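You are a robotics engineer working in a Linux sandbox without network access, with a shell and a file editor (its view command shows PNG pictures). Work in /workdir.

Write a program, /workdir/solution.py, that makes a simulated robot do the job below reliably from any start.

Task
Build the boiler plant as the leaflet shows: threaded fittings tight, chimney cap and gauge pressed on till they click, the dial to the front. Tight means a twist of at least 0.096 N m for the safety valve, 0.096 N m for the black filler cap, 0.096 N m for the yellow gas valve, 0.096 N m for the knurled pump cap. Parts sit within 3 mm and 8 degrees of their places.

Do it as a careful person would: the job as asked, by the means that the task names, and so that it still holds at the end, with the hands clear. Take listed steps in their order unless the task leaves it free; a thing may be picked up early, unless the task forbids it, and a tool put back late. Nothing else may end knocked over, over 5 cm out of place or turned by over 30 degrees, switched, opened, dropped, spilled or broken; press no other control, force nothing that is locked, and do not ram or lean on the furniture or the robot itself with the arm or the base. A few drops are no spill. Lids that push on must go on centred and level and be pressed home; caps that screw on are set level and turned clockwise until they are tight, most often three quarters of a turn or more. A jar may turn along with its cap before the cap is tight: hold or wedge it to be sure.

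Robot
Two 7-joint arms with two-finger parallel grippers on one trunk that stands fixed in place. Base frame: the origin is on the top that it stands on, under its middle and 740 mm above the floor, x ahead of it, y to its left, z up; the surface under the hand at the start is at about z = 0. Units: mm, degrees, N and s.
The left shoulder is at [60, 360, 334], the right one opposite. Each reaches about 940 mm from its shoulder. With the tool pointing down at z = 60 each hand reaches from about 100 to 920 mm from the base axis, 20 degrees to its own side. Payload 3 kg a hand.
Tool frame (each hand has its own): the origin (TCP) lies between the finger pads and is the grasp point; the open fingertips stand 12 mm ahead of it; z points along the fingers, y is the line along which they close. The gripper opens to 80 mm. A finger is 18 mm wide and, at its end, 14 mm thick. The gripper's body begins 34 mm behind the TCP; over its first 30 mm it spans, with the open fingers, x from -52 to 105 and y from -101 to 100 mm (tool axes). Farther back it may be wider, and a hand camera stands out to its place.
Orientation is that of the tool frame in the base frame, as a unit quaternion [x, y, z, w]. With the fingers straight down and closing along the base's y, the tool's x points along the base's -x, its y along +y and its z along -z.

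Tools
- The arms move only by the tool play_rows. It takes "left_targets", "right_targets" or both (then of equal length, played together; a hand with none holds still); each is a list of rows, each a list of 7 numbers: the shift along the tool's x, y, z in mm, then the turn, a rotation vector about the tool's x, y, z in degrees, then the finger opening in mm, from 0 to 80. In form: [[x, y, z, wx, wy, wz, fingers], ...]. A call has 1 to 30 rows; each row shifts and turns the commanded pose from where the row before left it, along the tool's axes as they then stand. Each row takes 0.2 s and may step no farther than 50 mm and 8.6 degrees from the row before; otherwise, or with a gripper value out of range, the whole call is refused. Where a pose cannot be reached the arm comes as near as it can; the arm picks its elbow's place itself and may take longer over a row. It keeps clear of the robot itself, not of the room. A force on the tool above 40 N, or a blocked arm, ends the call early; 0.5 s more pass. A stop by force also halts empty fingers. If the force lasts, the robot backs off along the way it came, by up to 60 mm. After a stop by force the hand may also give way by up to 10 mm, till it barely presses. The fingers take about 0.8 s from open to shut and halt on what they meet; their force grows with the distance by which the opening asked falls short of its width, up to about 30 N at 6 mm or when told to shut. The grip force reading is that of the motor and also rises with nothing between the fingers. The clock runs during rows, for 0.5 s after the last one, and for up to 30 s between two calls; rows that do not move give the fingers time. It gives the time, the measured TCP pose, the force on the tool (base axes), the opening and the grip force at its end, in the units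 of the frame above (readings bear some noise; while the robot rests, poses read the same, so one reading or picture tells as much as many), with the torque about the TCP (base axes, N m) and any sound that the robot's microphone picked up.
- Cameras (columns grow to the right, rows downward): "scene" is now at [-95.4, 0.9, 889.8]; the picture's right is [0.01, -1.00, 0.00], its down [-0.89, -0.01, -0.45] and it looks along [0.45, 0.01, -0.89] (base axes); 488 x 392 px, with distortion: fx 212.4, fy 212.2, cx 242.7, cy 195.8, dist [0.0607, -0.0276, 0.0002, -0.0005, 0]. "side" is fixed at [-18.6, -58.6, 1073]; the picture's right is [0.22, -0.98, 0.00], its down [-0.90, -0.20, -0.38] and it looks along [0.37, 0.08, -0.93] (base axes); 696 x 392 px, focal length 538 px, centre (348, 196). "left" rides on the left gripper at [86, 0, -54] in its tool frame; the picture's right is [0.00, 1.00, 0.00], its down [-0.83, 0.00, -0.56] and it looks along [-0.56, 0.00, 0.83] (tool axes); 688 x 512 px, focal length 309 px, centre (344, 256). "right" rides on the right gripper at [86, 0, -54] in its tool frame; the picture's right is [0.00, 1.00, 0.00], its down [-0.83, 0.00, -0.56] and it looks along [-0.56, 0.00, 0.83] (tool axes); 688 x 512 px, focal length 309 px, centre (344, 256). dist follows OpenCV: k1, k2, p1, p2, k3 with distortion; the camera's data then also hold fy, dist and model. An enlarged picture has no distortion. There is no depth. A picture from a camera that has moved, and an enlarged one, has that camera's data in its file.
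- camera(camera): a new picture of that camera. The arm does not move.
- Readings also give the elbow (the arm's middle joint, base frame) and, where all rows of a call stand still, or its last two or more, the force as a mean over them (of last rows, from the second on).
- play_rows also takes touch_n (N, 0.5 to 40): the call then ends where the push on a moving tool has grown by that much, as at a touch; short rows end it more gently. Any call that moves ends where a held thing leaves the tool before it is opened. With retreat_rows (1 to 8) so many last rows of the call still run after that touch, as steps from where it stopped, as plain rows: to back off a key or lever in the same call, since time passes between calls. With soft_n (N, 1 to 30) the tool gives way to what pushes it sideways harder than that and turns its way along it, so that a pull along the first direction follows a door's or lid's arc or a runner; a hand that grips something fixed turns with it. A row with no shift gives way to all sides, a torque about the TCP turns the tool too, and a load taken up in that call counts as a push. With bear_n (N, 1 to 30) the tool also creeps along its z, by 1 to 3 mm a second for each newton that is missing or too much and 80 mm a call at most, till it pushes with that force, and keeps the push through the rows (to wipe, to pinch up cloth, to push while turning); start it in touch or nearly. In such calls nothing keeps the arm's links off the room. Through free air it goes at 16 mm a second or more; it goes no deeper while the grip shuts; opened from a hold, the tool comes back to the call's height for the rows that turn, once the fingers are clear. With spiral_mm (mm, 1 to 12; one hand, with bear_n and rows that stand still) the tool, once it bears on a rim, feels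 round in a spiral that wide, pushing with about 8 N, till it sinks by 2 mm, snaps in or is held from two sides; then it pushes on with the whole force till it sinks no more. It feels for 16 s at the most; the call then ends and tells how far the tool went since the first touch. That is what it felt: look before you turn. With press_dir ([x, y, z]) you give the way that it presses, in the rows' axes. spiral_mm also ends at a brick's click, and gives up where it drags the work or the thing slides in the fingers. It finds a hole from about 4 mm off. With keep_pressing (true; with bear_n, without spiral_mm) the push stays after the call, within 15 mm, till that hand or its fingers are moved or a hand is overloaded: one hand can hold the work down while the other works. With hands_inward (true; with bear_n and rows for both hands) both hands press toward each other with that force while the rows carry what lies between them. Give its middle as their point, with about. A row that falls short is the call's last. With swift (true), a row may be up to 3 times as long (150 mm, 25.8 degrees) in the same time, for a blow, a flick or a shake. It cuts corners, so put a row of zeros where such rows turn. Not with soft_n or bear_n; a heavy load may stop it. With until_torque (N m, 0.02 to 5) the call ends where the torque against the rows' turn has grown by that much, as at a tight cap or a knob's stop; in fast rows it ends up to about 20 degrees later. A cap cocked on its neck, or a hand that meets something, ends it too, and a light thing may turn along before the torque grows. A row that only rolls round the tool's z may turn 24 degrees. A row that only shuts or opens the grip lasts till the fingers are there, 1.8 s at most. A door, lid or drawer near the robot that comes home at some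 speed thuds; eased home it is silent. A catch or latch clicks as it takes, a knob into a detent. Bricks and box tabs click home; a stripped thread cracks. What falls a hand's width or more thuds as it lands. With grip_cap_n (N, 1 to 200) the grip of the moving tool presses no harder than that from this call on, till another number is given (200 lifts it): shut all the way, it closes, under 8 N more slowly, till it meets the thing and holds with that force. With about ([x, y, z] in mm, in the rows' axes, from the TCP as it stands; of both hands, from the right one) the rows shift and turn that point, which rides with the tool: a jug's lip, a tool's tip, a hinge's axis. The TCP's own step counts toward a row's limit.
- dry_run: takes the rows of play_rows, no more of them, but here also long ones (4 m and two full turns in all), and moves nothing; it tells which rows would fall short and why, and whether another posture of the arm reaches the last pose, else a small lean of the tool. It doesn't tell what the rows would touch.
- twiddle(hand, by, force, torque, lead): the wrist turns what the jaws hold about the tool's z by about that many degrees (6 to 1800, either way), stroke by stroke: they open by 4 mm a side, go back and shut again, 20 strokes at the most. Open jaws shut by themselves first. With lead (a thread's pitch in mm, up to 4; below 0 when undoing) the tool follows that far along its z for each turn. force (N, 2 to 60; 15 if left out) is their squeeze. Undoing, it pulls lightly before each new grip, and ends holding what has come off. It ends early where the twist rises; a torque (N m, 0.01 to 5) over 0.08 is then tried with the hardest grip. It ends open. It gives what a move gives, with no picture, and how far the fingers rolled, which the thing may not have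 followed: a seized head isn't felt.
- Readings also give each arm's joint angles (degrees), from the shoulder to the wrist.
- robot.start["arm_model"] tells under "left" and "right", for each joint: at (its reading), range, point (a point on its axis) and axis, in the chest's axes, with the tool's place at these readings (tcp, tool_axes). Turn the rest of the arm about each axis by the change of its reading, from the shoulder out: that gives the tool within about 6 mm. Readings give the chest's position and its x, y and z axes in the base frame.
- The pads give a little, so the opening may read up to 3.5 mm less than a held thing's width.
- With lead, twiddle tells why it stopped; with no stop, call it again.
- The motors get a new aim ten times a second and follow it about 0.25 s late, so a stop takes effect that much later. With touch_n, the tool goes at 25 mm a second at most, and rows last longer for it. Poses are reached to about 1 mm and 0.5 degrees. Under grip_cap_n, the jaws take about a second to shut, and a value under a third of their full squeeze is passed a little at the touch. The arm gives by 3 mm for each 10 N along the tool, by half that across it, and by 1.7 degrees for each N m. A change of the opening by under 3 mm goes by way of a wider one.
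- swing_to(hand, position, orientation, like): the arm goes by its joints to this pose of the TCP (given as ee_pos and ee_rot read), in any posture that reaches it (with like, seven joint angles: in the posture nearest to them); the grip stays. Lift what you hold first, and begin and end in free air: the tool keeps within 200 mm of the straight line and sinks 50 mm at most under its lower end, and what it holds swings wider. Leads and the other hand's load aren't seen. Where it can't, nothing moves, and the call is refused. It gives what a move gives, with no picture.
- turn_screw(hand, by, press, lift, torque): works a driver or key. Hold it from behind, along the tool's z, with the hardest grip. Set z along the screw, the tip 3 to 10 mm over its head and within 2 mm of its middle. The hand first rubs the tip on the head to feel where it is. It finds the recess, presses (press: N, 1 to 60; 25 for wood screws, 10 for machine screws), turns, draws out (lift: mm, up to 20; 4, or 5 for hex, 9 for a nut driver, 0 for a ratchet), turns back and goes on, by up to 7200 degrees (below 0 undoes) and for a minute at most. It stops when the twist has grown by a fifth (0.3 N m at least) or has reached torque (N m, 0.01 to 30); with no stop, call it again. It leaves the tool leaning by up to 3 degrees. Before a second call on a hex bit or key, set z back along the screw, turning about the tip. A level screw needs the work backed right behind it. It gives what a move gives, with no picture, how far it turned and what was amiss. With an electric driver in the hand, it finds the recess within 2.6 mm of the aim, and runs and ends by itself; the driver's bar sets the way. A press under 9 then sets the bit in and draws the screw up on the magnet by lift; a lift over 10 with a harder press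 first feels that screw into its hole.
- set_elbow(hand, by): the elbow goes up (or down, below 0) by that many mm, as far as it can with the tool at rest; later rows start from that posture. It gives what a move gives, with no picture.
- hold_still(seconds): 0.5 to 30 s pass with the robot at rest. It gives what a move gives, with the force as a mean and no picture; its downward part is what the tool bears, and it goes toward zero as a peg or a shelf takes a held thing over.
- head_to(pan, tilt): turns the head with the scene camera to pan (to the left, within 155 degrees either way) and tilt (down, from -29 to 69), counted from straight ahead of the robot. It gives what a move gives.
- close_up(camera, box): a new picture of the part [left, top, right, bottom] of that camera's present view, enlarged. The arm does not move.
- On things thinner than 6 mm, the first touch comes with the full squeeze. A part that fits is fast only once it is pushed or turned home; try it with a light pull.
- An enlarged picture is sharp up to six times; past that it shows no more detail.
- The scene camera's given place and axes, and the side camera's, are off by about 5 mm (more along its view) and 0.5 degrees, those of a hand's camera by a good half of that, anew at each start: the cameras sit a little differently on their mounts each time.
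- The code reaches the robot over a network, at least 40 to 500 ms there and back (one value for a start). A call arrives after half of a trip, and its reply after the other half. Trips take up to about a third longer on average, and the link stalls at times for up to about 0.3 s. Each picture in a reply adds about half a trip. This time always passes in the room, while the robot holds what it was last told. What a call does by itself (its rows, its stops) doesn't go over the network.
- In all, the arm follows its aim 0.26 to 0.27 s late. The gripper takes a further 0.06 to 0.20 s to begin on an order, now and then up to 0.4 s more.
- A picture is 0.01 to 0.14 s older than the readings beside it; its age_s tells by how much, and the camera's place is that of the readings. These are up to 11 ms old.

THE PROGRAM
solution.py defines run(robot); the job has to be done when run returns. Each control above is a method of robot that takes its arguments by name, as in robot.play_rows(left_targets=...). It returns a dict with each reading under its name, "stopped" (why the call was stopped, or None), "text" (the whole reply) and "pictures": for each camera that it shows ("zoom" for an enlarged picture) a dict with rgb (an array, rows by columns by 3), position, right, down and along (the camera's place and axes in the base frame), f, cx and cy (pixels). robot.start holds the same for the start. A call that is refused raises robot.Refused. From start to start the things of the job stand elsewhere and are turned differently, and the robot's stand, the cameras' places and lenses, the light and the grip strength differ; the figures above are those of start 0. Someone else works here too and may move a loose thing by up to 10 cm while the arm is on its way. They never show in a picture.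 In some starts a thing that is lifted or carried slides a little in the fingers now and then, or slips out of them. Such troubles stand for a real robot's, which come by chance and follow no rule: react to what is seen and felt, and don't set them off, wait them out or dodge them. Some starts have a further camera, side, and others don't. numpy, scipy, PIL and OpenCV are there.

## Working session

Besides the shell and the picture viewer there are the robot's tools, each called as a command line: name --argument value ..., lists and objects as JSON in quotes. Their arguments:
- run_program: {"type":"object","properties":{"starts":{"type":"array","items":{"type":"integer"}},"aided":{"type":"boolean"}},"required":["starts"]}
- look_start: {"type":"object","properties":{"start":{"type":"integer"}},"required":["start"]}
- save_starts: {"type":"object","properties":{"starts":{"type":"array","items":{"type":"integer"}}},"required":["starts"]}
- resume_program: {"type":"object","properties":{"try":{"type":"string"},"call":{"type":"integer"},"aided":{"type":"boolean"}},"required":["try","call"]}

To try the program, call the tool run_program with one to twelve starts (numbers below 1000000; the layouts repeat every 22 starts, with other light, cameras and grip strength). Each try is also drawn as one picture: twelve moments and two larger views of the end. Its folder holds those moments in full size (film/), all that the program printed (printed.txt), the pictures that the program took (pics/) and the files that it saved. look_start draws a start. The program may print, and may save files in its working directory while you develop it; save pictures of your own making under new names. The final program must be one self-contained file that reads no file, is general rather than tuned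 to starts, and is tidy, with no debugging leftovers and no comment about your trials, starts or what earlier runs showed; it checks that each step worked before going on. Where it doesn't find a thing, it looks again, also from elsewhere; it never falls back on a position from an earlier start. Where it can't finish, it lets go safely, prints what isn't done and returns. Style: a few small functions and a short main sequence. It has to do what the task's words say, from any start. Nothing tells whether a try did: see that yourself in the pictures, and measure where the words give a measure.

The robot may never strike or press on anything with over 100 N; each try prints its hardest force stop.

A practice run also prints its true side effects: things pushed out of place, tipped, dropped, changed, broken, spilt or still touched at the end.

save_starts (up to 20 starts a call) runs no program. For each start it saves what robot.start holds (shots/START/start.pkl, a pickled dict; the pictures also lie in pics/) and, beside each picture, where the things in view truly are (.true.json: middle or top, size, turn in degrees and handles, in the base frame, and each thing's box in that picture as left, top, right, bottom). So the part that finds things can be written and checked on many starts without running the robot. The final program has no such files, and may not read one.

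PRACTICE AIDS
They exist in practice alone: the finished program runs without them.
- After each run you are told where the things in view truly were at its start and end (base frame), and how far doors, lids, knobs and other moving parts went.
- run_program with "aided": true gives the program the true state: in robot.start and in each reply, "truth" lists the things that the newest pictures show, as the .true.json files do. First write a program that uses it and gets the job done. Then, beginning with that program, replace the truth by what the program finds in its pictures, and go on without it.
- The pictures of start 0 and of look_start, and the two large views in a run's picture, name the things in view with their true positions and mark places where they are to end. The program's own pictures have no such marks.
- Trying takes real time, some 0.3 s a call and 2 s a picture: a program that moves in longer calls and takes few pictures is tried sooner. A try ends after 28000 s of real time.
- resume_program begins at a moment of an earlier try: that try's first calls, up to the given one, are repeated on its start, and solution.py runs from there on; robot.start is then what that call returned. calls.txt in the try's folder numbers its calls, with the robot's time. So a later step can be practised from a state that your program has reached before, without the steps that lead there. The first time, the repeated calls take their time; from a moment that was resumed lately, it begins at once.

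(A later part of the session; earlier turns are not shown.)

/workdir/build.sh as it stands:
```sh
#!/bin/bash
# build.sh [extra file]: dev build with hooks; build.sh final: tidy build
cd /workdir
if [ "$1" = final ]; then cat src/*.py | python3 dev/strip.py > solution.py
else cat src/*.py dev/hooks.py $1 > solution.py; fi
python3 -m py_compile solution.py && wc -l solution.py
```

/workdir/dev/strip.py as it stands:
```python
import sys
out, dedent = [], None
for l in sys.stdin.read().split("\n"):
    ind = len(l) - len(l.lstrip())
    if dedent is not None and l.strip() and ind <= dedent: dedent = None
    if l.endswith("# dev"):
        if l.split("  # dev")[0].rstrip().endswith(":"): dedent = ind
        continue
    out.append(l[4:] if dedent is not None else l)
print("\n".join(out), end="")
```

```bash
cd /workdir && ./build.sh final && awk 'length>120' solution.py | wc -l; grep -n "note(\|# dev\|open(\|limits" solution.py; python3 -m pyflakes solution.py 2>&1 | head; sed -n 1,420p solution.py
```

```text
2002 solution.py
0
python3.13: No module named pyflakes
"""Builds the boiler plant of the leaflet with two arms and their hand cameras."""
import itertools
from collections import Counter, namedtuple
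from contextlib import contextmanager, suppress
from functools import cached_property, lru_cache, partial

import cv2
import numpy as np
from scipy.linalg import block_diag
from scipy.spatial.transform import Rotation

cv2.setNumThreads(1)


# ---------------------------------------------------------------- poses (4 x 4 matrices, mm, degrees)

UP = np.array([0.0, 0.0, 1.0])


def unit(v):
    return v / (np.linalg.norm(v, axis=-1, keepdims=True) + 1e-12)


def frame(at=(0, 0, 0), rot=np.eye(3)):
    """The pose, or stack of poses, with this origin and rotation."""
    at, rot = np.asarray(at, float), np.asarray(rot, float)
    T = np.zeros(np.broadcast_shapes(at.shape[:-1], rot.shape[:-2]) + (4, 4))
    T[..., :3, :3], T[..., :3, 3], T[..., 3, 3] = rot, at, 1
    return T


def shift(x=0.0, y=0.0, z=0.0):
    return frame((x, y, z))


def spin(vector):
    """The pose, or stack of poses, turned by a rotation vector."""
    return frame(rot=Rotation.from_rotvec(np.array(vector, float), degrees=True).as_matrix())


def turn(axis, angle):
    return spin(np.multiply.outer(np.asarray(angle, float), np.eye(3)["xyz".index(axis)]))


def inv(T):
    back = np.swapaxes(T[..., :3, :3], -1, -2)
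    return frame(-(back @ T[..., :3, 3:])[..., 0], back)


def carry(T, points):
    """Points given in the frame (or stack of frames) T, in the frame that T is given in."""
    return np.asarray(points) @ np.swapaxes(T[..., :3, :3], -1, -2) + T[..., None, :3, 3]


def rotvec(T):
    return Rotation.from_matrix(T[..., :3, :3]).as_rotvec(degrees=True)


def angle(u, v):
    return np.degrees(np.arccos(np.clip((unit(u) * unit(v)).sum(-1), -1, 1)))


def nudge(T, step, about):
    """T shifted by step[:3] and turned by the rotation vector step[3:] about a point."""
    step = np.asarray(step, float)
    return frame(about + step[..., :3]) @ spin(step[..., 3:]) @ frame(-np.asarray(about)) @ T


def blend(A, B, share):
    """The poses these shares of the way from A to B."""
    share = np.asarray(share, float)[..., None]
    turned = A[..., :3, :3] @ spin(share * rotvec(inv(A) @ B))[..., :3, :3]
    return frame(A[..., :3, 3] + share * (B - A)[..., :3, 3], turned)


def apart(A, B):
    """The distance and the angle between two poses."""
    return np.linalg.norm((A - B)[..., :3, 3], axis=-1), np.linalg.norm(rotvec(inv(A) @ B), axis=-1)


def repeated(counts):
    """Each index as often as its count says, and the number of each repeat."""
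    index = np.repeat(np.arange(len(counts)), counts)
    return index, np.arange(len(index)) - (np.cumsum(counts) - counts)[index]


# ---------------------------------------------------------------- shapes

MATERIALS = "green enamel wood brass copper lagging black steel red blue yellow white paper".split()
GREEN, ENAMEL, WOOD, BRASS, COPPER, LAGGING, BLACK, STEEL, RED, BLUE, YELLOW, WHITE, PAPER = range(len(MATERIALS))
HERE, QUARTER = np.eye(4), turn("z", 90)


def lathe(material, profile, pose=HERE, sides=24):
    """A turned body; the profile lists radius, height, radius, height ... from the bottom up, outside first."""
    r, z = np.reshape(profile, (-1, 2, 1)).astype(float).transpose(1, 0, 2)
    a = (np.arange(sides) + 0.5) * 2 * np.pi / sides
    r = r * (1 / np.cos(np.pi / sides) if sides <= 6 else 1 + 3.3 / sides ** 2)
    return material, carry(pose, np.stack([r * np.cos(a), r * np.sin(a), z + 0 * a], -1))


def rod(material, radius, low, high, pose=HERE, sides=24, bevel=0.0):
    return lathe(material, [0, low, radius - bevel, low, radius, low + bevel, radius, high - bevel,
                            radius - bevel, high, 0, high] if bevel else
                 [0, low, radius, low, radius, high, 0, high], pose, sides)


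def socket(material, radius, low, high, hole, pose=HERE):
    return lathe(material, [0, low, radius, low, radius, high, hole + 1.2, high, hole, high - 1.2,
                            hole, high - 9, 0, high - 9], pose)


def fence(material, half_x, half_y, profile, pose=HERE):
    """A profile of outward offsets and heights, swept round a rectangle."""
    out, z = np.reshape(profile, (-1, 2, 1)).astype(float).transpose(1, 0, 2)
    sx, sy = np.array([[1, -1, -1, 1], [1, 1, -1, -1]])
    return material, carry(pose, np.stack([sx * (half_x + out), sy * (half_y + out), z + 0 * sx], -1))


def block(material, half_x, half_y, low, high, pose=HERE):
    inward = -min(half_x, half_y)
    return fence(material, half_x, half_y, [inward, low, 0, low, 0, high, inward, high], pose)


def sweep(material, radius, poses):
    """A round tube through poses whose z runs along it."""
    return material, np.concatenate([lathe(material, [radius, 0], T, 12)[1] for T in poses])


def hidden(points, eye, quads):
    """Which points lie behind one of the quads, seen from eye."""
    q, p = (quads - eye).astype("f4"), (points - eye).astype("f4")
    normal = unit(np.cross(q[:, 2] - q[:, 0], q[:, 3] - q[:, 1]))
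    level = (normal * q[:, 0]).sum(1)
    q, normal, level = q[level < 0], normal[level < 0], level[level < 0]
    covered = (p - 0.8 * unit(p)) @ normal.T < level - 0.05
    for k in range(4):
        covered &= p @ np.cross(q[:, k], q[:, k - 1] - q[:, k]).T >= 0
    return covered.any(1)


def spread(count):
    """Directions spread evenly over the sphere."""
    z = 1 - (2 * np.arange(count) + 1) / count
    a = np.arange(count) * np.pi * (3 - 5 ** 0.5)
    return np.column_stack([np.sqrt(1 - z * z) * np.cos(a), np.sqrt(1 - z * z) * np.sin(a), z])


SIGHTS = spread(80)


class Shape:
    """A rigid body made of quad grids: its faces, points along its edges and points on its skin."""

    def __init__(self, *pieces):
        quads, materials, edges = [], [], []
        for material, v in pieces:
            w = np.roll(v, -1, 1)
            q = np.stack([v[:-1], w[:-1], w[1:], v[1:]], 2)
            n = unit(np.cross(q[:, :, 2] - q[:, :, 0], q[:, :, 3] - q[:, :, 1]))
            quads.append(q.reshape(-1, 4, 3))
            materials.append(np.full(len(quads[-1]), material))
            for edge in ([v[1:-1], w[1:-1], n[:-1], n[1:]], [v[:-1], v[1:], np.roll(n, 1, 1), n]):
                edges.append(np.stack(edge, 2).reshape(-1, 4, 3))
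        self.quads, self.materials, self.edges = map(np.concatenate, (quads, materials, edges))
        self.corners = np.unique(self.quads.reshape(-1, 3).round(2), axis=0)
        self.middle = (self.corners.min(0) + self.corners.max(0)) / 2
        self.radius = np.linalg.norm(self.corners - self.middle, axis=1).max()

    def on_quads(self, index, u, v):
        a, b, c, d = self.quads[index].transpose(1, 0, 2)
        u, v = u[:, None], v[:, None]
        return (a + (b - a) * u) * (1 - v) + (d + (c - d) * u) * v

    def skin(self, spacing):
        """Points all over the faces, at most this far apart."""
        sides = np.linalg.norm(self.quads - np.roll(self.quads, -1, 1), axis=2)
        nu, nv = np.ceil(np.maximum(sides[:, :2], sides[:, 2:]).T / spacing + 1e-6).astype(int)
        index, k = repeated((nu + 1) * (nv + 1))
        points = self.on_quads(index, k % (nu + 1)[index] / nu[index], k // (nu + 1)[index] / nv[index])
        cell = np.round(points / (0.6 * spacing)) @ [1e8, 1e4, 1]
        return points[np.unique(cell, return_index=True)[1]].astype("f4")

    def underside(self, spacing):
        """The part of the skin that lies open toward the shape's z, the way that a hand comes down."""
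        points = self.skin(spacing)
        eyes = 900 * np.array([(2, 0, 1), (-2, 0, 1), (0, 2, 1), (0, -2, 1)])
        return points[~np.all([hidden(points, eye, self.quads) for eye in eyes], axis=0)]

    @cached_property
    def cloud(self):
        return self.skin(1.0 if self.radius < 100 else 1.9)

    @cached_property
    def dabs(self):
        """Coloured points on the skin, their materials, and the area that each shows toward each of SIGHTS."""
        normal = np.cross(self.quads[:, 2] - self.quads[:, 0], self.quads[:, 3] - self.quads[:, 1]) / 2
        area = np.cumsum(np.linalg.norm(normal, axis=1) * (self.materials != GREEN))
        k = np.arange(260 if self.radius < 150 else 900) + 0.5
        index = np.searchsorted(area, k / len(k) * area[-1])
        points = self.on_quads(index, k * 0.7549 % 1, k * 0.5698 % 1)
        shown = np.maximum(SIGHTS @ unit(normal[index]).T, 0) * area[-1] / len(k)
        for row, sight in zip(shown, SIGHTS):
            row[row > 0] *= ~hidden(points[row > 0], self.middle + 2000 * sight, self.quads)
        keep = shown.any(0)
        return points[keep].astype("f4"), self.materials[index[keep]], shown[:, keep].astype("f4")

    @cached_property
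    def area(self):
        return self.dabs[2].sum(1).mean()

    @cached_property
    def shares(self):
        """How much each material stands out, beside the one that stands out most; rare colours count more."""
        shares = np.bincount(self.dabs[1], self.dabs[2][SIGHTS[:, 2] > 0].sum(0), len(MATERIALS))
        shares[[STEEL, BLUE, YELLOW, WHITE]] *= [0.25, 3, 3, 3]
        return shares / shares.max()

    @cached_property
    def heart(self):
        """The middle of the material that stands out most."""
        return self.dabs[0][self.dabs[1] == self.shares.argmax()].mean(0)

    @cached_property
    def edge_points(self):
        """Points along the edges, the edges' directions, and the normals of the faces on either side."""
        a, b, n1, n2 = self.edges.transpose(1, 0, 2)
        length = np.linalg.norm(b - a, axis=1)
        count = np.ceil(length / (1 + self.radius / 30)).astype(int) * (length > 0.1) * (angle(n1, n2) > 1)
        index, k = repeated(count)
        return a[index] + (b - a)[index] * ((k + 0.5) / count[index])[:, None], (b - a)[index], n1[index], n2[index]

    def outline(self, eye):
        """Points on the creases and contours that face eye, the directions across them, and which are contours."""
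        points, along, n1, n2 = self.edge_points
        ray = unit(points - eye)
        front1, front2 = (n1 * ray).sum(1) < 0, (n2 * ray).sum(1) < 0
        crease, contour = angle(n1, n2) > 33, front1 != front2
        across = unit(np.cross(np.where(crease[:, None], along, np.cross(ray, n1 + n2)), ray))
        keep = contour | crease & front1
        return points[keep], across[keep], contour[keep]


# ---------------------------------------------------------------- the kit

class Thing:
    """Something on the table. Its pose is None until it has been found."""

    def __init__(self, name, *pieces, turns=1):
        self.name, self.shape, self.pose = name, Shape(*pieces), None
        self.twins = turn("z", np.arange(turns) * 360 / turns)

    @property
    def middle(self):
        return carry(self.pose, [self.shape.middle])[0]


class Part(Thing):
    """A part of the plant.

    grips: the pairs of faces that the pads can hold. holder: where its holder on the board has it.
    seat: the one or two things that it stands on, each with the point there that it comes to.
    depth: how far it goes in or over, and thread: how much of that by turning. finish: "screw" or "click".
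    """

    def __init__(self, name, *pieces, grips, seat, depth, thread=0, finish=None, holder=None, turns=24):
        super().__init__(name, *pieces, turns=turns)
        self.grips, self.seat, self.depth, self.thread, self.finish = grips, seat, depth, thread, finish
        self.holder, self.hosts, self.round = holder, [host for host, _ in seat], turns > 2
        self.built = self.fast = False

    @property
    def place(self):
        points = np.array([carry(host.pose, [point])[0] for host, point in self.seat])
        x, y, _ = points[1] - points[0] if len(points) > 1 else PLATE.pose[:3, 0]
        return frame(points.mean(0)) @ turn("z", np.degrees(np.arctan2(y, x)))


def faces(width, low, high, half_breadth=0, turned=HERE, x=0):
    """Pairs of faces to grip: the frame midway (y runs across them), the width, half the height and breadth."""
    frames = shift(x, 0, (low + high) / 2) @ turned.reshape(-1, 4, 4)
    return [(midway, width, (high - low) / 2, half_breadth) for midway in frames]


def stud(material, radius, high):
    return lathe(material, [0, 0, radius - 1, 0, radius, 1, radius, high, 0, high], sides=16)


def nut(across, low, high, pose=HERE):
    return rod(BRASS, across / 2, low, high, pose, 6, 0.8)


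def saddle(name, x):
    return Part(name, block(BLACK, 9.85, 29.75, 0, 34), lathe(STEEL, [3, 34, 3, 44.3, 1.5, 46, 0, 46], sides=16),
                grips=faces(19.7, 1, 33, 16, QUARTER) + faces(59.5, 1, 33, 9),
                seat=[(PLATE, (x, 45, 7.6))], depth=6, turns=2)


def pipe(name, colour, half, seat, holder):
    pieces = [rod(colour, 5.95, 9.7 - half, half - 9.7, shift(z=36) @ turn("y", 90))]
    for side in (HERE, turn("z", 180)):
        leg = side @ shift(half)
        bend = [leg @ shift(-8.9, 0, 27.1) @ turn("y", -a) @ shift(8.9) for a in (0, 22.5, 45, 67.5, 90)]
        pieces += [lathe(BRASS, [0, 0, 1.75, 0, 2.85, 1, 2.85, 8], leg, 16), nut(11.4, 7.65, 16, leg),
                   sweep(COPPER, 2.46, [leg @ shift(z=15)] + bend + [bend[-1] @ shift(z=2)])]
    grips = (faces(11.9, 36, 36, half - 10, turn("x", np.add.outer([0, 90], range(-26, 27, 13)).ravel()))
             + faces(11.4, 8, 15.5, 3, QUARTER, half) + faces(2 * half + 4.9, 17, 31, 0, QUARTER))
    return Part(name, *pieces, grips=grips, seat=seat, depth=8, holder=holder @ QUARTER, turns=2)


def boiler_pieces():
    along = shift(z=28.4) @ turn("y", 90)
    pieces = [rod(LAGGING, 28.45, -81.7, 81.7, along, 36), socket(COPPER, 6.3, 0.8, 13.6, 3.5, shift(-19, -39.1)),
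              rod(COPPER, 3.5, 15, 35, shift(-19, 0, 7.7) @ turn("x", 90), 12)]
    pieces += [lathe(BRASS, [28.4, x - 2.5, 28.75, x - 2.5, 28.75, x + 2.5, 28.4, x + 2.5], along, 36)
               for x in (-79.1, -46, 28, 79.1)]
    for end in (HERE, turn("z", 180)):
        pieces += [lathe(COPPER, [28, 81.7, 28, 88, 26, 90, 0, 90], end @ along, 36),
                   block(BRASS, 8, 19.85, 0, 4, end @ shift(88.2)), block(BRASS, 4.2, 14, 4, 11.4, end @ shift(88.2)),
                   lathe(BRASS, [3.35, 0, 9.5, 0, 9.5, 4.2, 3.35, 4.2, 3.35, 0], end @ shift(102))]
    for x, r in ((-68, 9), (9, 10)):
        pieces += [lathe(BRASS, [14, 52, 14, 58.9, r, 58.9], shift(x)),
                   lathe(COPPER, [r, 58.9, r, 70.1, r - 2.3, 72.4, 0, 72.4], shift(x))]
    return pieces + [socket(COPPER, 7.8, 55, 65.7, hole, shift(x)) for x, hole in ((-28, 4.3), (45, 4.3), (76, 3.85))]


RIM = [3.67, 8, 3.67, 13.7, 1.4, 13.7, 0, 12.3, 0, 8]
POCKETS = [(-102, 45, 10.45, 30.45), (102, 45, 10.45, 30.45), (0, 45, 66.45, 17.45), (-90, -54.1, 25.45, 25.45),
           (25, -58, 52.45, 12.45)]
RINGS = [(-125, 85, 4.2), (-125, 25, 4.2), (-55, 85, 3.8), (-55, 25, 4.2), (-55, -35, 3.9), (31, -92, 5.2),
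         (35, 91.5, 3.2), (35, 38.5, 3.2), (115, 87, 3.2), (115, 23, 3.2), (115, -33, 3.2), (115, -77, 3.2)]
PAGE = shift(0, -75, 5.5) @ turn("x", 60) @ shift(y=150)

PLATE = Thing("bedplate", block(ENAMEL, 139.4, 89.3, 0, 7.6), block(BRASS, 35, 6, 7.9, 8.1, shift(65, -14)),
              *[fence(STEEL, a, b, RIM, shift(x, y)) for x, y, a, b in POCKETS],
              lathe(STEEL, np.add(RIM, [22.4, 0] * 5), shift(113.2, -58), 48))
BOARD = Thing("plain board", block(WOOD, 164.6, 119.55, 0, 10))
RACK = Thing("board with holders", block(WOOD, 164.6, 119.55, 0, 10),
             *[lathe(WOOD, [r + 5.7, 10, r + 5.7, 18.2, r, 18.2, r, 10], shift(x, y), 16) for x, y, r in RINGS])
LEAFLET = Thing("leaflet", fence(PAPER, 211, 150, [0, -1, 0, 0, -150, 0], PAGE), block(GREEN, 211, 150, -4, -1, PAGE),
                block(GREEN, 211, 78, 0, 4))

LEFT_SADDLE, RIGHT_SADDLE = saddle("left saddle", -102), saddle("right saddle", 102)
BURNER = Part("burner", fence(BRASS, 65.5, 16.8, [-16.8, 0, 0, 0, 0, 19.7, -4, 19.7]),
              block(WHITE, 61.1, 13.2, 19.7, 19.9), socket(BRASS, 6.3, 7, 47.6, 3.5, shift(-56, -46.1)),
              rod(BRASS, 3.9, 16, 41, shift(-56, 0, 11.8) @ turn("x", 90), 12),
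              grips=faces(33.6, 1, 19, 25), seat=[(PLATE, (0, 45, 8))], depth=6, turns=1)
BOILER = Part("boiler", *boiler_pieces(), grips=faces(56.9, 28.4, 28.4, 20),
              seat=[(LEFT_SADDLE, (0, 0, 34.8)), (RIGHT_SADDLE, (0, 0, 34.8))], depth=12, turns=1)
FILLER = Part("filler cap", stud(STEEL, 3.9, 6.9),
              lathe(BLACK, [0, 6.9, 8.6, 6.9, 9.65, 7.9, 9.65, 18.8, 8.35, 20.2, 0, 20.2]),
              grips=faces(19.3, 8, 18.8), seat=[(BOILER, (45, 0, 58.8))], depth=7, thread=3, finish="screw",
              holder=shift(-125, 25, 11.3))
SAFETY = Part("safety valve", stud(BRASS, 4, 6.7), nut(16, 6.7, 17.2), rod(STEEL, 1.25, 37, 43, sides=12),
              lathe(BRASS, [6, 17.2, 6, 33.2, 6.9, 33.2, 6.9, 37.1, 0, 37.1]),
              grips=faces(13.8, 27, 37) + faces(18.4, 7.5, 16.5), seat=[(BOILER, (-28, 0, 59))],
              depth=7, thread=3, finish="screw", holder=shift(-125, 85, 11.5))
DIAL = shift(z=40.2) @ turn("x", 90)
GAUGE = Part("gauge", stud(BRASS, 3.5, 8), nut(12.9, 8, 16.2), lathe(BRASS, [3.8, 16.2, 3.8, 24.5], sides=16),
             lathe(BRASS, [0, -7, 15, -7, 16.4, -5.6, 16.4, 5.7, 16.9, 5.7, 16.9, 6.4, 15, 6.4], DIAL, 32),
             lathe(WHITE, [15, 6.4, 0, 6.4], DIAL, 32),
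             grips=faces(13.4, 30, 51, 10) + faces(33.4, 40.2, 40.2, 6, turn("y", range(-50, 51, 25)) @ QUARTER),
             seat=[(BOILER, (76, 0, 57.7))], depth=8, finish="click", holder=shift(-55, 85, 10.2), turns=1)
CHIMNEY = Part("chimney", lathe(BLACK, [9.3, 0, 11.9, 0, 11.9, 52.1, 10.5, 52.1, 10.5, 59, 9.5, 60, 8.5, 60, 9.3, 0]),
               grips=faces(23.8, 26, 52), seat=[(BOILER, (-68, 0, 59.5))], depth=13.5)
DOME = Part("dome", lathe(BRASS, [0, 14, 10.4, 14, 10.4, 0, 15, 0] + [
    v for a in np.radians(range(0, 91, 15)) for v in (15 * np.cos(a), 18.3 + 11.8 * np.sin(a))]),
    grips=faces(30, 1, 19), seat=[(BOILER, (9, 0, 58.9))], depth=13.5)
CHIMNEY_CAP = Part("chimney cap", lathe(COPPER, [11, 0, 13.4, 0, 13.4, 9.25, 15.3, 12.2, 15.3, 13.2, 12, 14.15,
                                                 11, 14.15, 11, 0]),
                   grips=faces(30.6, 9, 14) + faces(26.8, 0.5, 9), seat=[(CHIMNEY, (0, 0, 51.9))],
                   depth=8, finish="click")
WATER = Part("water tank", lathe(BLUE, [0, 0, 22, 0, 22, 35, 20, 37.6, 6, 40], sides=36),
             socket(BRASS, 6.3, 39, 47.6, 3.5), grips=faces(44, 12, 35), seat=[(PLATE, (113.2, -58, 8))], depth=6)
PUMP = Part("pump", block(COPPER, 51.8, 11.8, 0, 19), socket(COPPER, 7.2, 19, 28.7, 4, shift(-8)),
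            socket(COPPER, 8.4, 19, 41.5, 5.35, shift(21)),
            *[socket(COPPER, 6.3, 19, 47.6, 3.45, shift(x)) for x in (-44, 44)],
            grips=faces(23.6, 1, 18.5, 25) + faces(37.7, 25, 41.5, 0, QUARTER, 31.45),
            seat=[(PLATE, (25, -58, 8.5))], depth=6, turns=1)
GAS = Part("gas tank", block(RED, 24.8, 24.8, 0, 6), lathe(RED, [23, 6, 23, 43.3, 20, 48.5, 7, 53], sides=36),
           socket(BRASS, 7.85, 51, 60.5, 4.3), socket(BRASS, 6.3, 29.7, 47.6, 3.5, shift(34)),
           rod(BRASS, 3.1, 22, 29, shift(z=33.2) @ turn("y", 90), 12),
           grips=faces(46, 8, 43, 0, turn("z", range(-60, 61, 15))), seat=[(PLATE, (-90, -54.1, 8.5))],
           depth=6, turns=1)
WING = Part("wing valve", stud(STEEL, 3.55, 7.4), rod(STEEL, 6.1, 7.4, 19, bevel=1.05),
            grips=faces(12.2, 8.5, 18) + faces(7.1, 1, 7), seat=[(PUMP, (-8, 0, 20.7))], depth=8,
            holder=shift(-55, -35, 10.8))
PUMP_CAP = Part("pump cap", lathe(BRASS, [0, 22, 7.6, 22, 7.6, 0, 11.4, 0, 11.4, 12.3, 11.7, 12.3, 11.7, 23.5,
                                          10.5, 25.2, 0, 25.2]),
                grips=faces(23.4, 8, 23.5), seat=[(PUMP, (-8, 0, 20.5))], depth=20, thread=3, finish="screw")
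GAS_VALVE = Part("gas valve", stud(BRASS, 4, 6.6), nut(13, 6.6, 14.1), lathe(STEEL, [3.4, 14.1, 3.4, 21.1], sides=16),
                 lathe(YELLOW, [0, 21.1, 10.6, 21.1, 11.7, 22.1, 11.7, 29.4, 10.35, 30.7, 0, 30.7]),
                 grips=faces(23.4, 22, 29.4), seat=[(GAS, (0, 0, 53.9))], depth=7, thread=3, finish="screw",
                 holder=shift(-55, 25, 11.6))
RAM = Part("pump ram", stud(STEEL, 5, 30.2), lathe(BLACK, [5, 30.2, 8, 33.2, 8, 43.3, 6.5, 46.3, 0, 46.3]),
           grips=faces(16, 33.2, 43.3), seat=[(PUMP, (21, 0, 19))], depth=22.5, holder=shift(31, -92, 10))
GAS_PIPE = pipe("yellow pipe", YELLOW, 26.5, [(GAS, (34, 0, 40)), (BURNER, (-56, -46.1, 40))], shift(35, 65, 10.6))
FEED_PIPE = pipe("white pipe", WHITE, 32, [(PUMP, (-44, 0, 40)), (BOILER, (-19, -39.1, 6))], shift(115, 55, 10.6))
WATER_PIPE = pipe("blue pipe", BLUE, 22, [(PUMP, (44, 0, 40)), (WATER, (0, 0, 40))], shift(115, -55, 10.6))

FURNITURE = [BOARD, RACK, LEAFLET, PLATE]
PARTS = [LEFT_SADDLE, RIGHT_SADDLE, BURNER, BOILER, FILLER, SAFETY, CHIMNEY, DOME, GAUGE, CHIMNEY_CAP, PUMP, WATER,
         GAS, WING, PUMP_CAP, GAS_VALVE, RAM, GAS_PIPE, FEED_PIPE, WATER_PIPE]


def standing():
    """The things whose places on the table are known."""
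    return [thing for thing in FURNITURE + PARTS if thing.pose is not None]


def loose():
    return [part for part in PARTS if part.pose is not None and not part.built]


@contextmanager
def posed(poses):
    """For a thought's length, parts have these poses; afterwards all are as they were."""
    before = [part.pose for part in PARTS]
    for part, pose in poses.items():
        part.pose = pose
```

```bash
cd /workdir && sed -n 420,860p solution.py
```

```text
        part.pose = pose
    try:
        yield
    finally:
        for part, pose in zip(PARTS, before):
            part.pose = pose


# ---------------------------------------------------------------- room to move

LENS = shift(86, 0, -54) @ turn("y", -34) @ turn("z", 90)
PALM = Shape(block(WHITE, 18, 96, -44, -34), block(WHITE, 20, 102, -101, -40),
             block(BLACK, 17, 17, -77, -41, shift(-36)))
WRIST = Shape(block(BLACK, 14, 22, -12.5, 12.5, shift(91, 0, -63) @ turn("y", -33)), rod(WHITE, 46, -160, -101),
              block(BLACK, 34, 15, -97, -76, shift(54)), block(WHITE, 32, 45, -146, -104, shift(y=-45)),
              lathe(WHITE, [0, -101, 34, -101, 34, -88, 20, -40, 0, -40], np.diag([1, 3, 1, 1])),
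              block(BLACK, 18, 32, -130, -101, shift(y=76)))
FINGER = Shape(block(BLACK, 9, 7.35, -6, 12, shift(y=7.35)), block(WHITE, 10, 6.5, -14, -4, shift(y=14.5)),
               block(WHITE, 10.5, 7.25, -34, -14, shift(y=19.25)))
BODY_POINTS = np.concatenate([PALM.underside(6), WRIST.underside(10)])
SWEPT_POINTS = np.concatenate([BODY_POINTS, PALM.underside(14) - 40 * UP, WRIST.underside(16) - 40 * UP])
WRIST_JOINT_POINTS = 62 * spread(40) - 205 * UP
FINGER_POINTS = FINGER.underside(3.5)
HAND_CORNERS = np.array([(x, side * y, z) for side in (1, -1) for x, y, z in [
    *itertools.product((-9, 9), (3, 14), (12,)), (0, 26, -14), *itertools.product((-18, 18), (15, 55, 95), (-34,)),
    (-52, 16, -41), (-52, 16, -76), (96, 21, -46), (108, 21, -62), (-20, 101, -45), (20, 101, -45), (0, 101, -100),
    (-32, 32, -150)]])
POSTS = np.array([(62, 360, 80), (62, -360, 80), (10, 290, 70), (10, -290, 70), (0, 0, 62)])
POST_GAP = 18.5
POST_BALLS = np.array([(x, y, z, r) for x, y, r in POSTS for z in range(15, 100 if x == 10 else 400, 50)])
BENCH = np.array([[70, -680], [725, 760]])
MARGINS = np.array([0, 1, 2, 3, 5, 8, 13, 20])
CORNER, EXTENT = np.array([-250, -900]), np.array([1150, 1800])


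def finger_poses(opening):
    return turn("z", [0, 180]) @ shift(y=opening / 2)


def finger_points(opening):
    return carry(finger_poses(opening), FINGER_POINTS).reshape(-1, 3)


def hand_points(opening):
    return np.concatenate([BODY_POINTS, finger_points(opening)])


def post_room(points, posts=POSTS):
    """How far the nearest of these points stays from the robot's posts, which are widest a little over the table."""
    wider = np.interp(points[..., 2], [25, 28, 50, 80], [-12, 2, 2, 0])
    return np.min([(np.hypot(points[..., 0] - x, points[..., 1] - y) - wider).min(-1) - r for x, y, r in posts], axis=0)


def spare_room(tool, opening):
    """How much farther the hand stays from the posts than the robot needs it to."""
    return post_room(carry(tool, hand_points(opening))) - POST_GAP


def from_posts(point):
    """The level direction in which a point gets away from the nearest post."""
    away = point[:2] - POSTS[:, :2]
    return unit(away[np.linalg.norm(away, axis=1).argmin()])


def wall_room(balls):
    """How far the nearest of these balls stays from the wall behind the table."""
    return BENCH[1, 0] + 12 - (balls[..., 0] + balls[..., 3]).max(-1)


@lru_cache(60)
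def height_patch(shape, pose):
    """A body from above: its first cell, and for each margin its height (in quarter mm) within that margin."""
    points = carry(np.reshape(pose, (4, 4)), shape.cloud)
    cells = np.clip(np.round(points[:, :2] - CORNER).astype(int), 25, EXTENT - 26)
    first = cells.min(0) - 22
    layers = [np.zeros(cells.max(0) - first + 23, np.int16)]
    np.maximum.at(layers[0], tuple((cells - first).T), (4 * points[:, 2]).astype(np.int16))
    layers[0] = cv2.morphologyEx(layers[0], cv2.MORPH_CLOSE, np.ones((3, 3), np.uint8))
    for r in np.diff(MARGINS):
        layers.append(cv2.dilate(layers[-1], cv2.getStructuringElement(cv2.MORPH_ELLIPSE, (2 * r + 1, 2 * r + 1))))
    return first, np.stack(layers, -1)


class Relief:
    """The table from above, with the things found on it and a least height for what is not known yet."""

    def __init__(self, without=(), more=(), floor=0):
        self.heights = np.full((*EXTENT, len(MARGINS)), 4 * floor, np.int16)
        for thing, pose in [(t, t.pose) for t in standing() if t not in without] + list(more):
            (x, y), patch = height_patch(thing.shape, tuple(pose.ravel().round(3)))
            part = self.heights[x:x + len(patch), y:y + patch.shape[1]]
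            np.maximum(part, patch, out=part)
        self.heights = self.heights.reshape(-1, len(MARGINS))

    def cells(self, points):
        x, y = (np.clip(points[..., k] + (0.5 - CORNER[k]), 0, EXTENT[k] - 1).astype(np.int32) for k in (0, 1))
        return x * EXTENT[1] + y

    def depth(self, points, margin=-1):
        """How far each point lies under the tops within a margin of it."""
        return self.heights[self.cells(points), margin] / 4 - points[..., 2]

    def room(self, poses, points):
        """For each pose, how near (up to the widest margin) the nearest of the points that it carries comes."""
        room, points = np.full(len(poses), float(MARGINS[-1])), points.astype("f4")
        for first in range(0, len(poses), 100):
            moved = carry(poses[first:first + 100].astype("f4"), points)
            which, k = np.nonzero(self.depth(moved) > -MARGINS[-1])
            near = moved[which, k]
            above = near[:, 2:] - self.heights[self.cells(near)] / np.float32(4)
            np.minimum.at(room, first + which, np.minimum(above, MARGINS).max(1))
        return room


# ---------------------------------------------------------------- the arms

ARMS, READINGS = [], {}
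TOOL_DOWN, HUB = turn("y", 180), np.array([420, 0])


class Trouble(Exception):
    """A step did not work out."""


class OutOfReach(Trouble):
    """The arm has no way to bring what it holds to a goal."""


class Lost(Trouble):
    """A thing is no longer where it was known to be; its pose tells where to begin looking."""

    def __init__(self, thing):
        super().__init__(f"the {thing.name} is not where it was")
        self.thing = thing


def paced(path, step=45):
    """Poses along a path, a row apart, eased at both ends."""
    far, turned = apart(path[:-1], path[1:])
    way = np.r_[0, np.cumsum(np.maximum(far / step, turned / 8) + 1e-6)]
    count = np.arange(int(way[-1]) + 3) + 0.5
    pace = np.minimum(np.minimum(count, count[::-1]), 2)
    at = np.interp(np.cumsum(pace) / pace.sum() * way[-1], way, np.arange(len(path)))
    k = np.minimum(at.astype(int), len(path) - 2)
    return blend(path[k], path[k + 1], at - k)


def ball_gap(balls, others):
    """The least gap between each set of balls (x, y, z, radius) and some others."""
    between = np.linalg.norm(balls[..., None, :3] - others[:, :3], axis=-1) - balls[..., None, 3] - others[:, 3]
    return between.min((-1, -2))


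class Arm:
    """One arm with its gripper and camera, and the part that it holds (with that part's pose in the hand)."""

    def __init__(self, robot, side):
        model, chest = robot.start["arm_model"][side], np.array(robot.start["chest position"])
        self.robot, self.side, self.opening, self.load, self.hold = robot, side, 80.0, None, None
        self.sign = 1 if side == "left" else -1
        self.zero, (self.low, self.high) = np.array(model["at"]), np.transpose(model["range"])
        self.high[3] += 3  # by swinging its elbow the arm reaches as far in as if it could fold a little more
        self.joints, self.axes = model["point"] + chest, unit(np.array(model["axis"]))
        self.tool, self.mount = frame(model["tcp"] + chest, np.transpose(model["tool_axes"])), HERE
        self.home = shift(370, 580 * self.sign, 360) @ turn("z", 35 * self.sign) @ TOOL_DOWN
        self.refused, self.trail = [], self.pose[None]

    def reads(self, name):
        return np.array(READINGS[f"{self.side}_{name}"], float)

    @property
    def pose(self):
        return frame(self.reads("ee_pos"), Rotation.from_quat(self.reads("ee_rot")).as_matrix())

    @property
    def other(self):
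        return ARMS[ARMS[0] is self]

    @property
    def parked(self):
        return apart(self.pose, self.home)[0] < 20

    def links(self, angles):
        """How each link has moved from the model's posture at these joint angles."""
        turned = spin(((angles - self.zero)[..., None] * self.axes).reshape(-1, 3)).reshape(-1, 7, 4, 4)
        links = frame(self.joints) @ turned @ frame(-self.joints)
        for k in range(1, 7):
            links[:, k] = links[:, k - 1] @ links[:, k]
        return links

    def solve(self, poses):
        """Joint angles for each pose, and their strain: 0 is easy, from 10 on the pose is out of reach."""
        toward = poses[:, :3, 3] - 207 * poses[:, :3, 2] - self.joints[0]
        bearing = np.degrees(np.arctan2(toward[:, 1], toward[:, 0]))
        upright = poses[:, :2, 1] * [-1, 1] - poses[:, 1::-1, 0]
        roll = (self.sign * (np.degrees(np.arctan2(*upright.T)) - bearing) + 225) % 360 - 225
        easy = np.c_[-self.sign * bearing, np.tile([5, 0, 120, 0, 60], (len(poses), 1)), roll.clip(-200, 110)]
        angles = easy.copy()
        for left in range(14, -1, -1):
            links = self.links(angles)
            tool = links[:, 6] @ self.tool
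            miss = np.c_[(poses - tool)[:, :3, 3] / 7, rotvec(poses @ inv(tool))]
            axes, points = ((links[..., :3, :3] @ v[..., None])[..., 0] for v in (self.axes, self.joints))
            lever = np.radians(np.cross(axes, tool[:, None, :3, 3] - points - links[..., :3, 3])) / 7
            rates = np.concatenate([lever, axes], 2)
            ease = (easy - angles) * [0.1, 0, 0.3, 0, 0.1, 0, 0] * (left > 4)
            pull = np.linalg.solve(rates.transpose(0, 2, 1) @ rates + 0.003 * np.eye(6),
                                   miss[..., None] - rates.transpose(0, 2, 1) @ ease[..., None])
            step = (rates @ pull)[..., 0] + ease
            angles += step / np.maximum(abs(step).max(1, keepdims=True) / 25, 1)
            angles = angles.clip(self.low + 3, self.high - [3, 3, 3, 0, 3, 3, 3])
        spare = np.minimum(angles - self.low, self.high - angles)
        spare[:, 3] = np.minimum(spare[:, 3], angles[:, 3] - 30)
        strain = (np.maximum(1 - spare / 20, 0) ** 2).sum(1) * 8 + (angles[:, [2, 4]] ** 2).sum(1) / 8000
        return angles, strain + 100 * (np.linalg.norm(miss, axis=1) > 0.3)

    def balls(self, angles):
        """Balls (x, y, z, radius) that fill out the arm: upper arm, forearm, wrist, then the hand."""
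        links = self.links(angles)
        joints = (links[..., :3, :3] @ self.joints[..., None])[..., 0] + links[..., :3, 3]
        chain = np.array([[2, 2, 0, 0], [0, 4, 0, 0], *([0, 0, 4 - k, k] for k in range(5))])
        hand = carry(links[:, 6] @ self.tool, [(0, 0, -205), (0, 0, -135), (0, -62, -90), (0, 62, -70), (0, 0, -70),
                                               (88, 0, -66), (0, -35, -12), (0, 35, -12)])
        centres = np.concatenate([chain / 4 @ joints[:, [1, 2, 3, 4]], hand], 1)
        radii = [75, 75, 75, 70, 70, 70, 70, 62, 52, 62, 52, 52, 32, 34, 34]
        return np.concatenate([centres, np.broadcast_to(np.c_[radii], (len(links), len(radii), 1))], 2)

    @property
    def body(self):
        return self.balls(self.reads("joint angles"))[0]

    @property
    def solids(self):
        return [(PALM, self.pose)] + [(FINGER, pose) for pose in self.pose @ finger_poses(self.reads("opening"))]

    def strain(self, poses, relief):
        """Joint angles and strain for each pose, counting how near the arm comes to things, the wall and the robot."""
        angles, strain = self.solve(poses)
        balls = self.balls(angles)
        around = balls[:, 2:8, None, :3] + balls[:, 2:8, None, 3:] * spread(14)
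        posts = post_room(around[:, -1]) - 10
        shoulder = ball_gap(balls, np.array([[*self.other.joints[1], 138]]))
        strain += np.maximum(24 - np.min([posts, shoulder, wall_room(balls)], axis=0), 0) / 3
        for pose in self.refused[-15:]:
            far, turned = apart(poses, pose)
            strain += 12 * np.exp(-(far / 40) ** 2 - (turned / 20) ** 2)
        return angles, strain + np.maximum(relief.depth(around).max((1, 2)) + 20, 0) / 2

    def rows(self, poses, short=True):
        """The rows that lead through these poses; if they are to be short, long steps are split."""
        poses = np.array([self.pose, *poses])
        far, turned = apart(poses[:-1], poses[1:])
        counts = (short * np.maximum(far / 49, turned / 8.5)).astype(int) + 1
        k, nth = repeated(counts)
        poses = np.array([poses[0], *blend(poses[k], poses[k + 1], (nth + 1) / counts[k])])
        steps = inv(poses[:-1]) @ poses[1:]
        return np.c_[steps[:, :3, 3], rotvec(steps), np.full(len(steps), self.opening)].tolist()

    def play(self, rows, **options):
        """Plays rows of any number; tells why they stopped, if they did."""
        for first in range(0, len(rows), 30):
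            READINGS.update(self.robot.play_rows(**{f"{self.side}_targets": rows[first:first + 30]}, **options))
            part = self.load
            if part and part.finish == "click" and "snap" in READINGS["text"]:
                part.fast = True
            if part and self.reads("opening") < 2:
                self.load, part.pose = None, self.pose @ self.hold
                raise Lost(part)
            if READINGS["stopped"]:
                return READINGS["stopped"]

    def follow(self, poses, **options):
        return self.play(self.rows(poses), **options)

    def go(self, goal, step=45, **options):
        """Moves straight to a pose."""
        return self.follow(paced(np.array([self.pose, goal]), step), **options)

    def grip(self, opening, **options):
        self.opening = float(opening)
        self.play([[0.0] * 6 + [self.opening]], **options)
        return self.reads("opening")

    def route(self, goal, relief, pull, start=None):
        """A way to a pose: up, across clear of the posts and all else, drawn toward the table's middle, and down."""
        now = self.reads("joint angles") if start is None else self.solve(start[None])[0][0]
        start, share = self.pose if start is None else start, np.linspace(-0.15, 1.15, 66).clip(0, 1)
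        angles = now + share[:, None] * (self.solve(goal[None])[0] - now)
        path = self.links(angles)[:, 6] @ self.tool
        path = path @ blend(inv(path[0]) @ start, inv(path[-1]) @ goal, share)
        points, inward = hand_points(self.opening), HUB - path[:, :2, 3]
        if self.load:
            points = np.concatenate([points, carry(self.hold, self.load.shape.cloud[::10])])
        push = np.outer(np.maximum(25 - wall_room(self.balls(angles)), 0), [-1, 0])
        push += pull * inward / np.linalg.norm(inward, axis=1, keepdims=True).clip(200)
        for post in POSTS[[0, 1, -1]]:
            room = post_room(carry(path, points[::6]), [post])
            push += unit(path[:, :2, 3] - post[:2]) * np.maximum(65 - room, 0)[:, None]
        path[:, :2, 3] += push * np.interp(np.arange(66), [0, 7, 58, 65], [0, 1, 1, 0])[:, None]
        moved = carry(path, np.r_[points, WRIST_JOINT_POINTS])
        lowest = 30 if self.load else 80
        height = path[:, 2, 3] + np.maximum(relief.depth(moved) + 16, lowest - moved[..., 2]).max(1).clip(0)
        path[:, 2, 3] = np.minimum(np.maximum.accumulate(height), np.maximum.accumulate(height[::-1])[::-1])
        legs = [np.array([start, path[0]]), path, np.array([path[-1], goal])]
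        return np.concatenate([paced(leg) for leg in legs if leg is path or apart(*leg)[0] > 0.5])

    def way_to(self, goal, relief, beyond=(), before=()):
        """The most direct way to a pose that the robot says it could go, after some poses and on to some others."""
        for pull in (0, 70, 150):
            path = self.route(goal, relief, pull, *before[-1:])
            rows = self.rows([*before, *path[::-(len(path) // 27 + 1)][::-1], *beyond], short=False)
            reply = self.robot.dry_run(**{f"{self.side}_targets": rows})["text"]
            if "short" not in reply:
                return path
        self.refused.append([goal, *beyond][-1])
        return None

    def drive(self, path):
        """Follows a way, if there is one, and tells whether it got to its end; if not, it goes back."""
        if path is None:
            return False
        self.trail = np.array([self.pose, *path])
        stopped = self.follow(path)
        if not stopped and np.less(apart(self.pose, path[-1]), (12, 3)).all():
            return True
        self.withdraw()
        self.refused.append(path[-1])
        return False

    def withdraw(self):
        """Goes back the way that it last came."""
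        far, turned = apart(self.trail, self.pose)
        self.follow(paced(np.array([self.pose, *self.trail[np.argmin(far + 5 * turned)::-1]])))

    def park(self, relief):
        """Goes to its own side, high over the table; where no way leads there, it first goes back."""
        if not self.parked and not self.drive(self.way_to(self.home, relief)):
            self.withdraw()
            self.follow(self.route(self.home, relief, 70))


# ---------------------------------------------------------------- views

class View:
    """A picture of a hand's camera: the whole, or enlarged round a point."""

    def __init__(self, arm, point=None, radius=None):
        self.arm, self.hand, self.offset = arm, arm.pose, np.zeros(3)
        self.robot_parts = [part for each in ARMS for part in each.solids] + [(WRIST, arm.other.pose)]
        self.arm_balls = np.concatenate([arm.body[:5], arm.other.body[:10], POST_BALLS])
        if radius is None:
            picture = arm.robot.camera(camera=arm.side)["pictures"][arm.side]
        else:
            seen = carry(inv(arm.pose @ LENS @ arm.mount), [point])[0]
            half = np.clip(309 * radius * np.linalg.norm(seen) / seen[2] ** 2, 43, 256) * np.array([344 / 256, 1])
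            centre = np.clip(309 * seen[:2] / seen[2] + [344, 256], half, [688, 512] - half)
            box = np.r_[centre - half, centre + half].round().astype(int).tolist()
            picture = arm.robot.close_up(camera=arm.side, box=box)["pictures"]["zoom"]
        self.rgb, self.f, self.centre = picture["rgb"], picture["f"], np.array([picture["cx"], picture["cy"]]) - 0.5
        self.given = frame(picture["position"], np.column_stack([picture[k] for k in ("right", "down", "along")]))

    @property
    def pose(self):
        return frame(self.offset) @ self.given @ self.arm.mount

    @property
    def eye(self):
        return self.pose[:3, 3]

    def project(self, points):
        pose = self.pose.astype(points.dtype)
        seen = (points - pose[:3, 3]) @ pose[:3, :3]
        return seen[..., :2] * (self.f / np.maximum(seen[..., 2:], 1)) + self.centre.astype(points.dtype)


def viewpoints(point, distances, slopes):
    """Tool poses from which the camera sees a point, and the directions from that point to the camera."""
    heading, slope, distance = np.array(list(itertools.product(range(0, 360, 15), slopes, distances)), float).T
    sight = (turn("z", heading) @ turn("y", slope))[:, :3, 0] * -1
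    turned = turn("z", heading) @ turn("y", np.clip(slope - 64, -30, 8)) @ TOOL_DOWN
    return frame(point + sight * distance[:, None] - (turned @ LENS)[:, :3, 3]) @ turned, sight


def go_and_see(arms, point, relief, distances, slopes, dislike, helping=False):
    """Brings one of the arms to where its camera has the best free sight of a point."""
    poses, sights = viewpoints(point, distances, slopes)
    choices = []
    for arm in arms:
        angles, strain = arm.strain(poses, relief)
        points = carry(poses, hand_points(arm.opening)[::3])
        cost = strain + dislike(sights, (poses @ LENS)[:, :3, 3]) + abs(angles - arm.reads("joint angles")).max(1) / 150
        cost += np.maximum(relief.depth(points).max(1) + 18, 0) * 10 + np.maximum(70 - post_room(points), 0) ** 2 / 100
        cost += np.maximum(-arm.sign * poses[:, 1, 3], 0) / 100 + 1.5 * (not helping and not arm.other.parked)
        choices += [(cost[k], arm.side, k, arm, angles[k]) for k in np.nonzero((strain < 8) & (cost < 40))[0]]
    failed = []
    for _, _, k, arm, angles in sorted(choices):
        way = np.linspace(arm.reads("joint angles"), angles, 12)[1:]
        fresh = len(failed) < 5 and all(other is not arm or angle(sights[k], sight) > 25 for other, sight in failed)
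        if fresh and (not helping or ball_gap(arm.balls(way), arm.other.body).min() > 40):
            if not helping:
                arm.other.park(relief)
            if arm.drive(arm.way_to(poses[k], relief)):
                return arm
            failed.append((arm, sights[k]))
    return None


def unlike(earlier):
    """A dislike for sights near earlier ones."""
    return lambda sights, eyes: sum(6 * np.exp(-(angle(sights, e) / 40) ** 2) for e in earlier)


def survey(points, floor, distances, slopes, count):
    """Whole pictures of each point from several sides, taken from above a least height."""
    views, relief = [], Relief(floor=floor)
    for point in points:
        sights = []
        for _ in range(count):
            arm = go_and_see([ARMS[int(point[1] < 0)]], point, relief, distances, slopes, unlike(sights))
            if arm:
                views.append(View(arm))
                sights.append(views[-1].eye - point)
    return views


def close_look(point, radius, earlier, without=(), arms=ARMS, targets=None):
    """One more enlarged picture of a point, with a free sight and from another side than these, if it can be had."""
    bodies = [(thing.shape, thing.pose) for thing in standing() if thing not in without]
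    bodies += arms[0].other.solids if len(arms) == 1 else []
    quads = np.concatenate([carry(pose, shape.quads) for shape, pose in bodies])
    targets = point + radius / 4 * spread(6) * [1, 1, 0] if targets is None else targets

    def dislike(sights, eyes):
        blocked = np.mean([hidden(eyes, target, quads) for target in targets], axis=0)
        alike = unlike([eye - point for eye in earlier])(sights, eyes)
        return 12 * blocked + alike + np.linalg.norm(eyes - point, axis=1) / 100

    distances = np.array([180, 240, 320]) + radius / 2
    arm = go_and_see(arms, point, Relief(), distances, [32, 45, 58], dislike, helping=len(arms) == 1)
    return [View(arm, point, radius)] if arm else []
```

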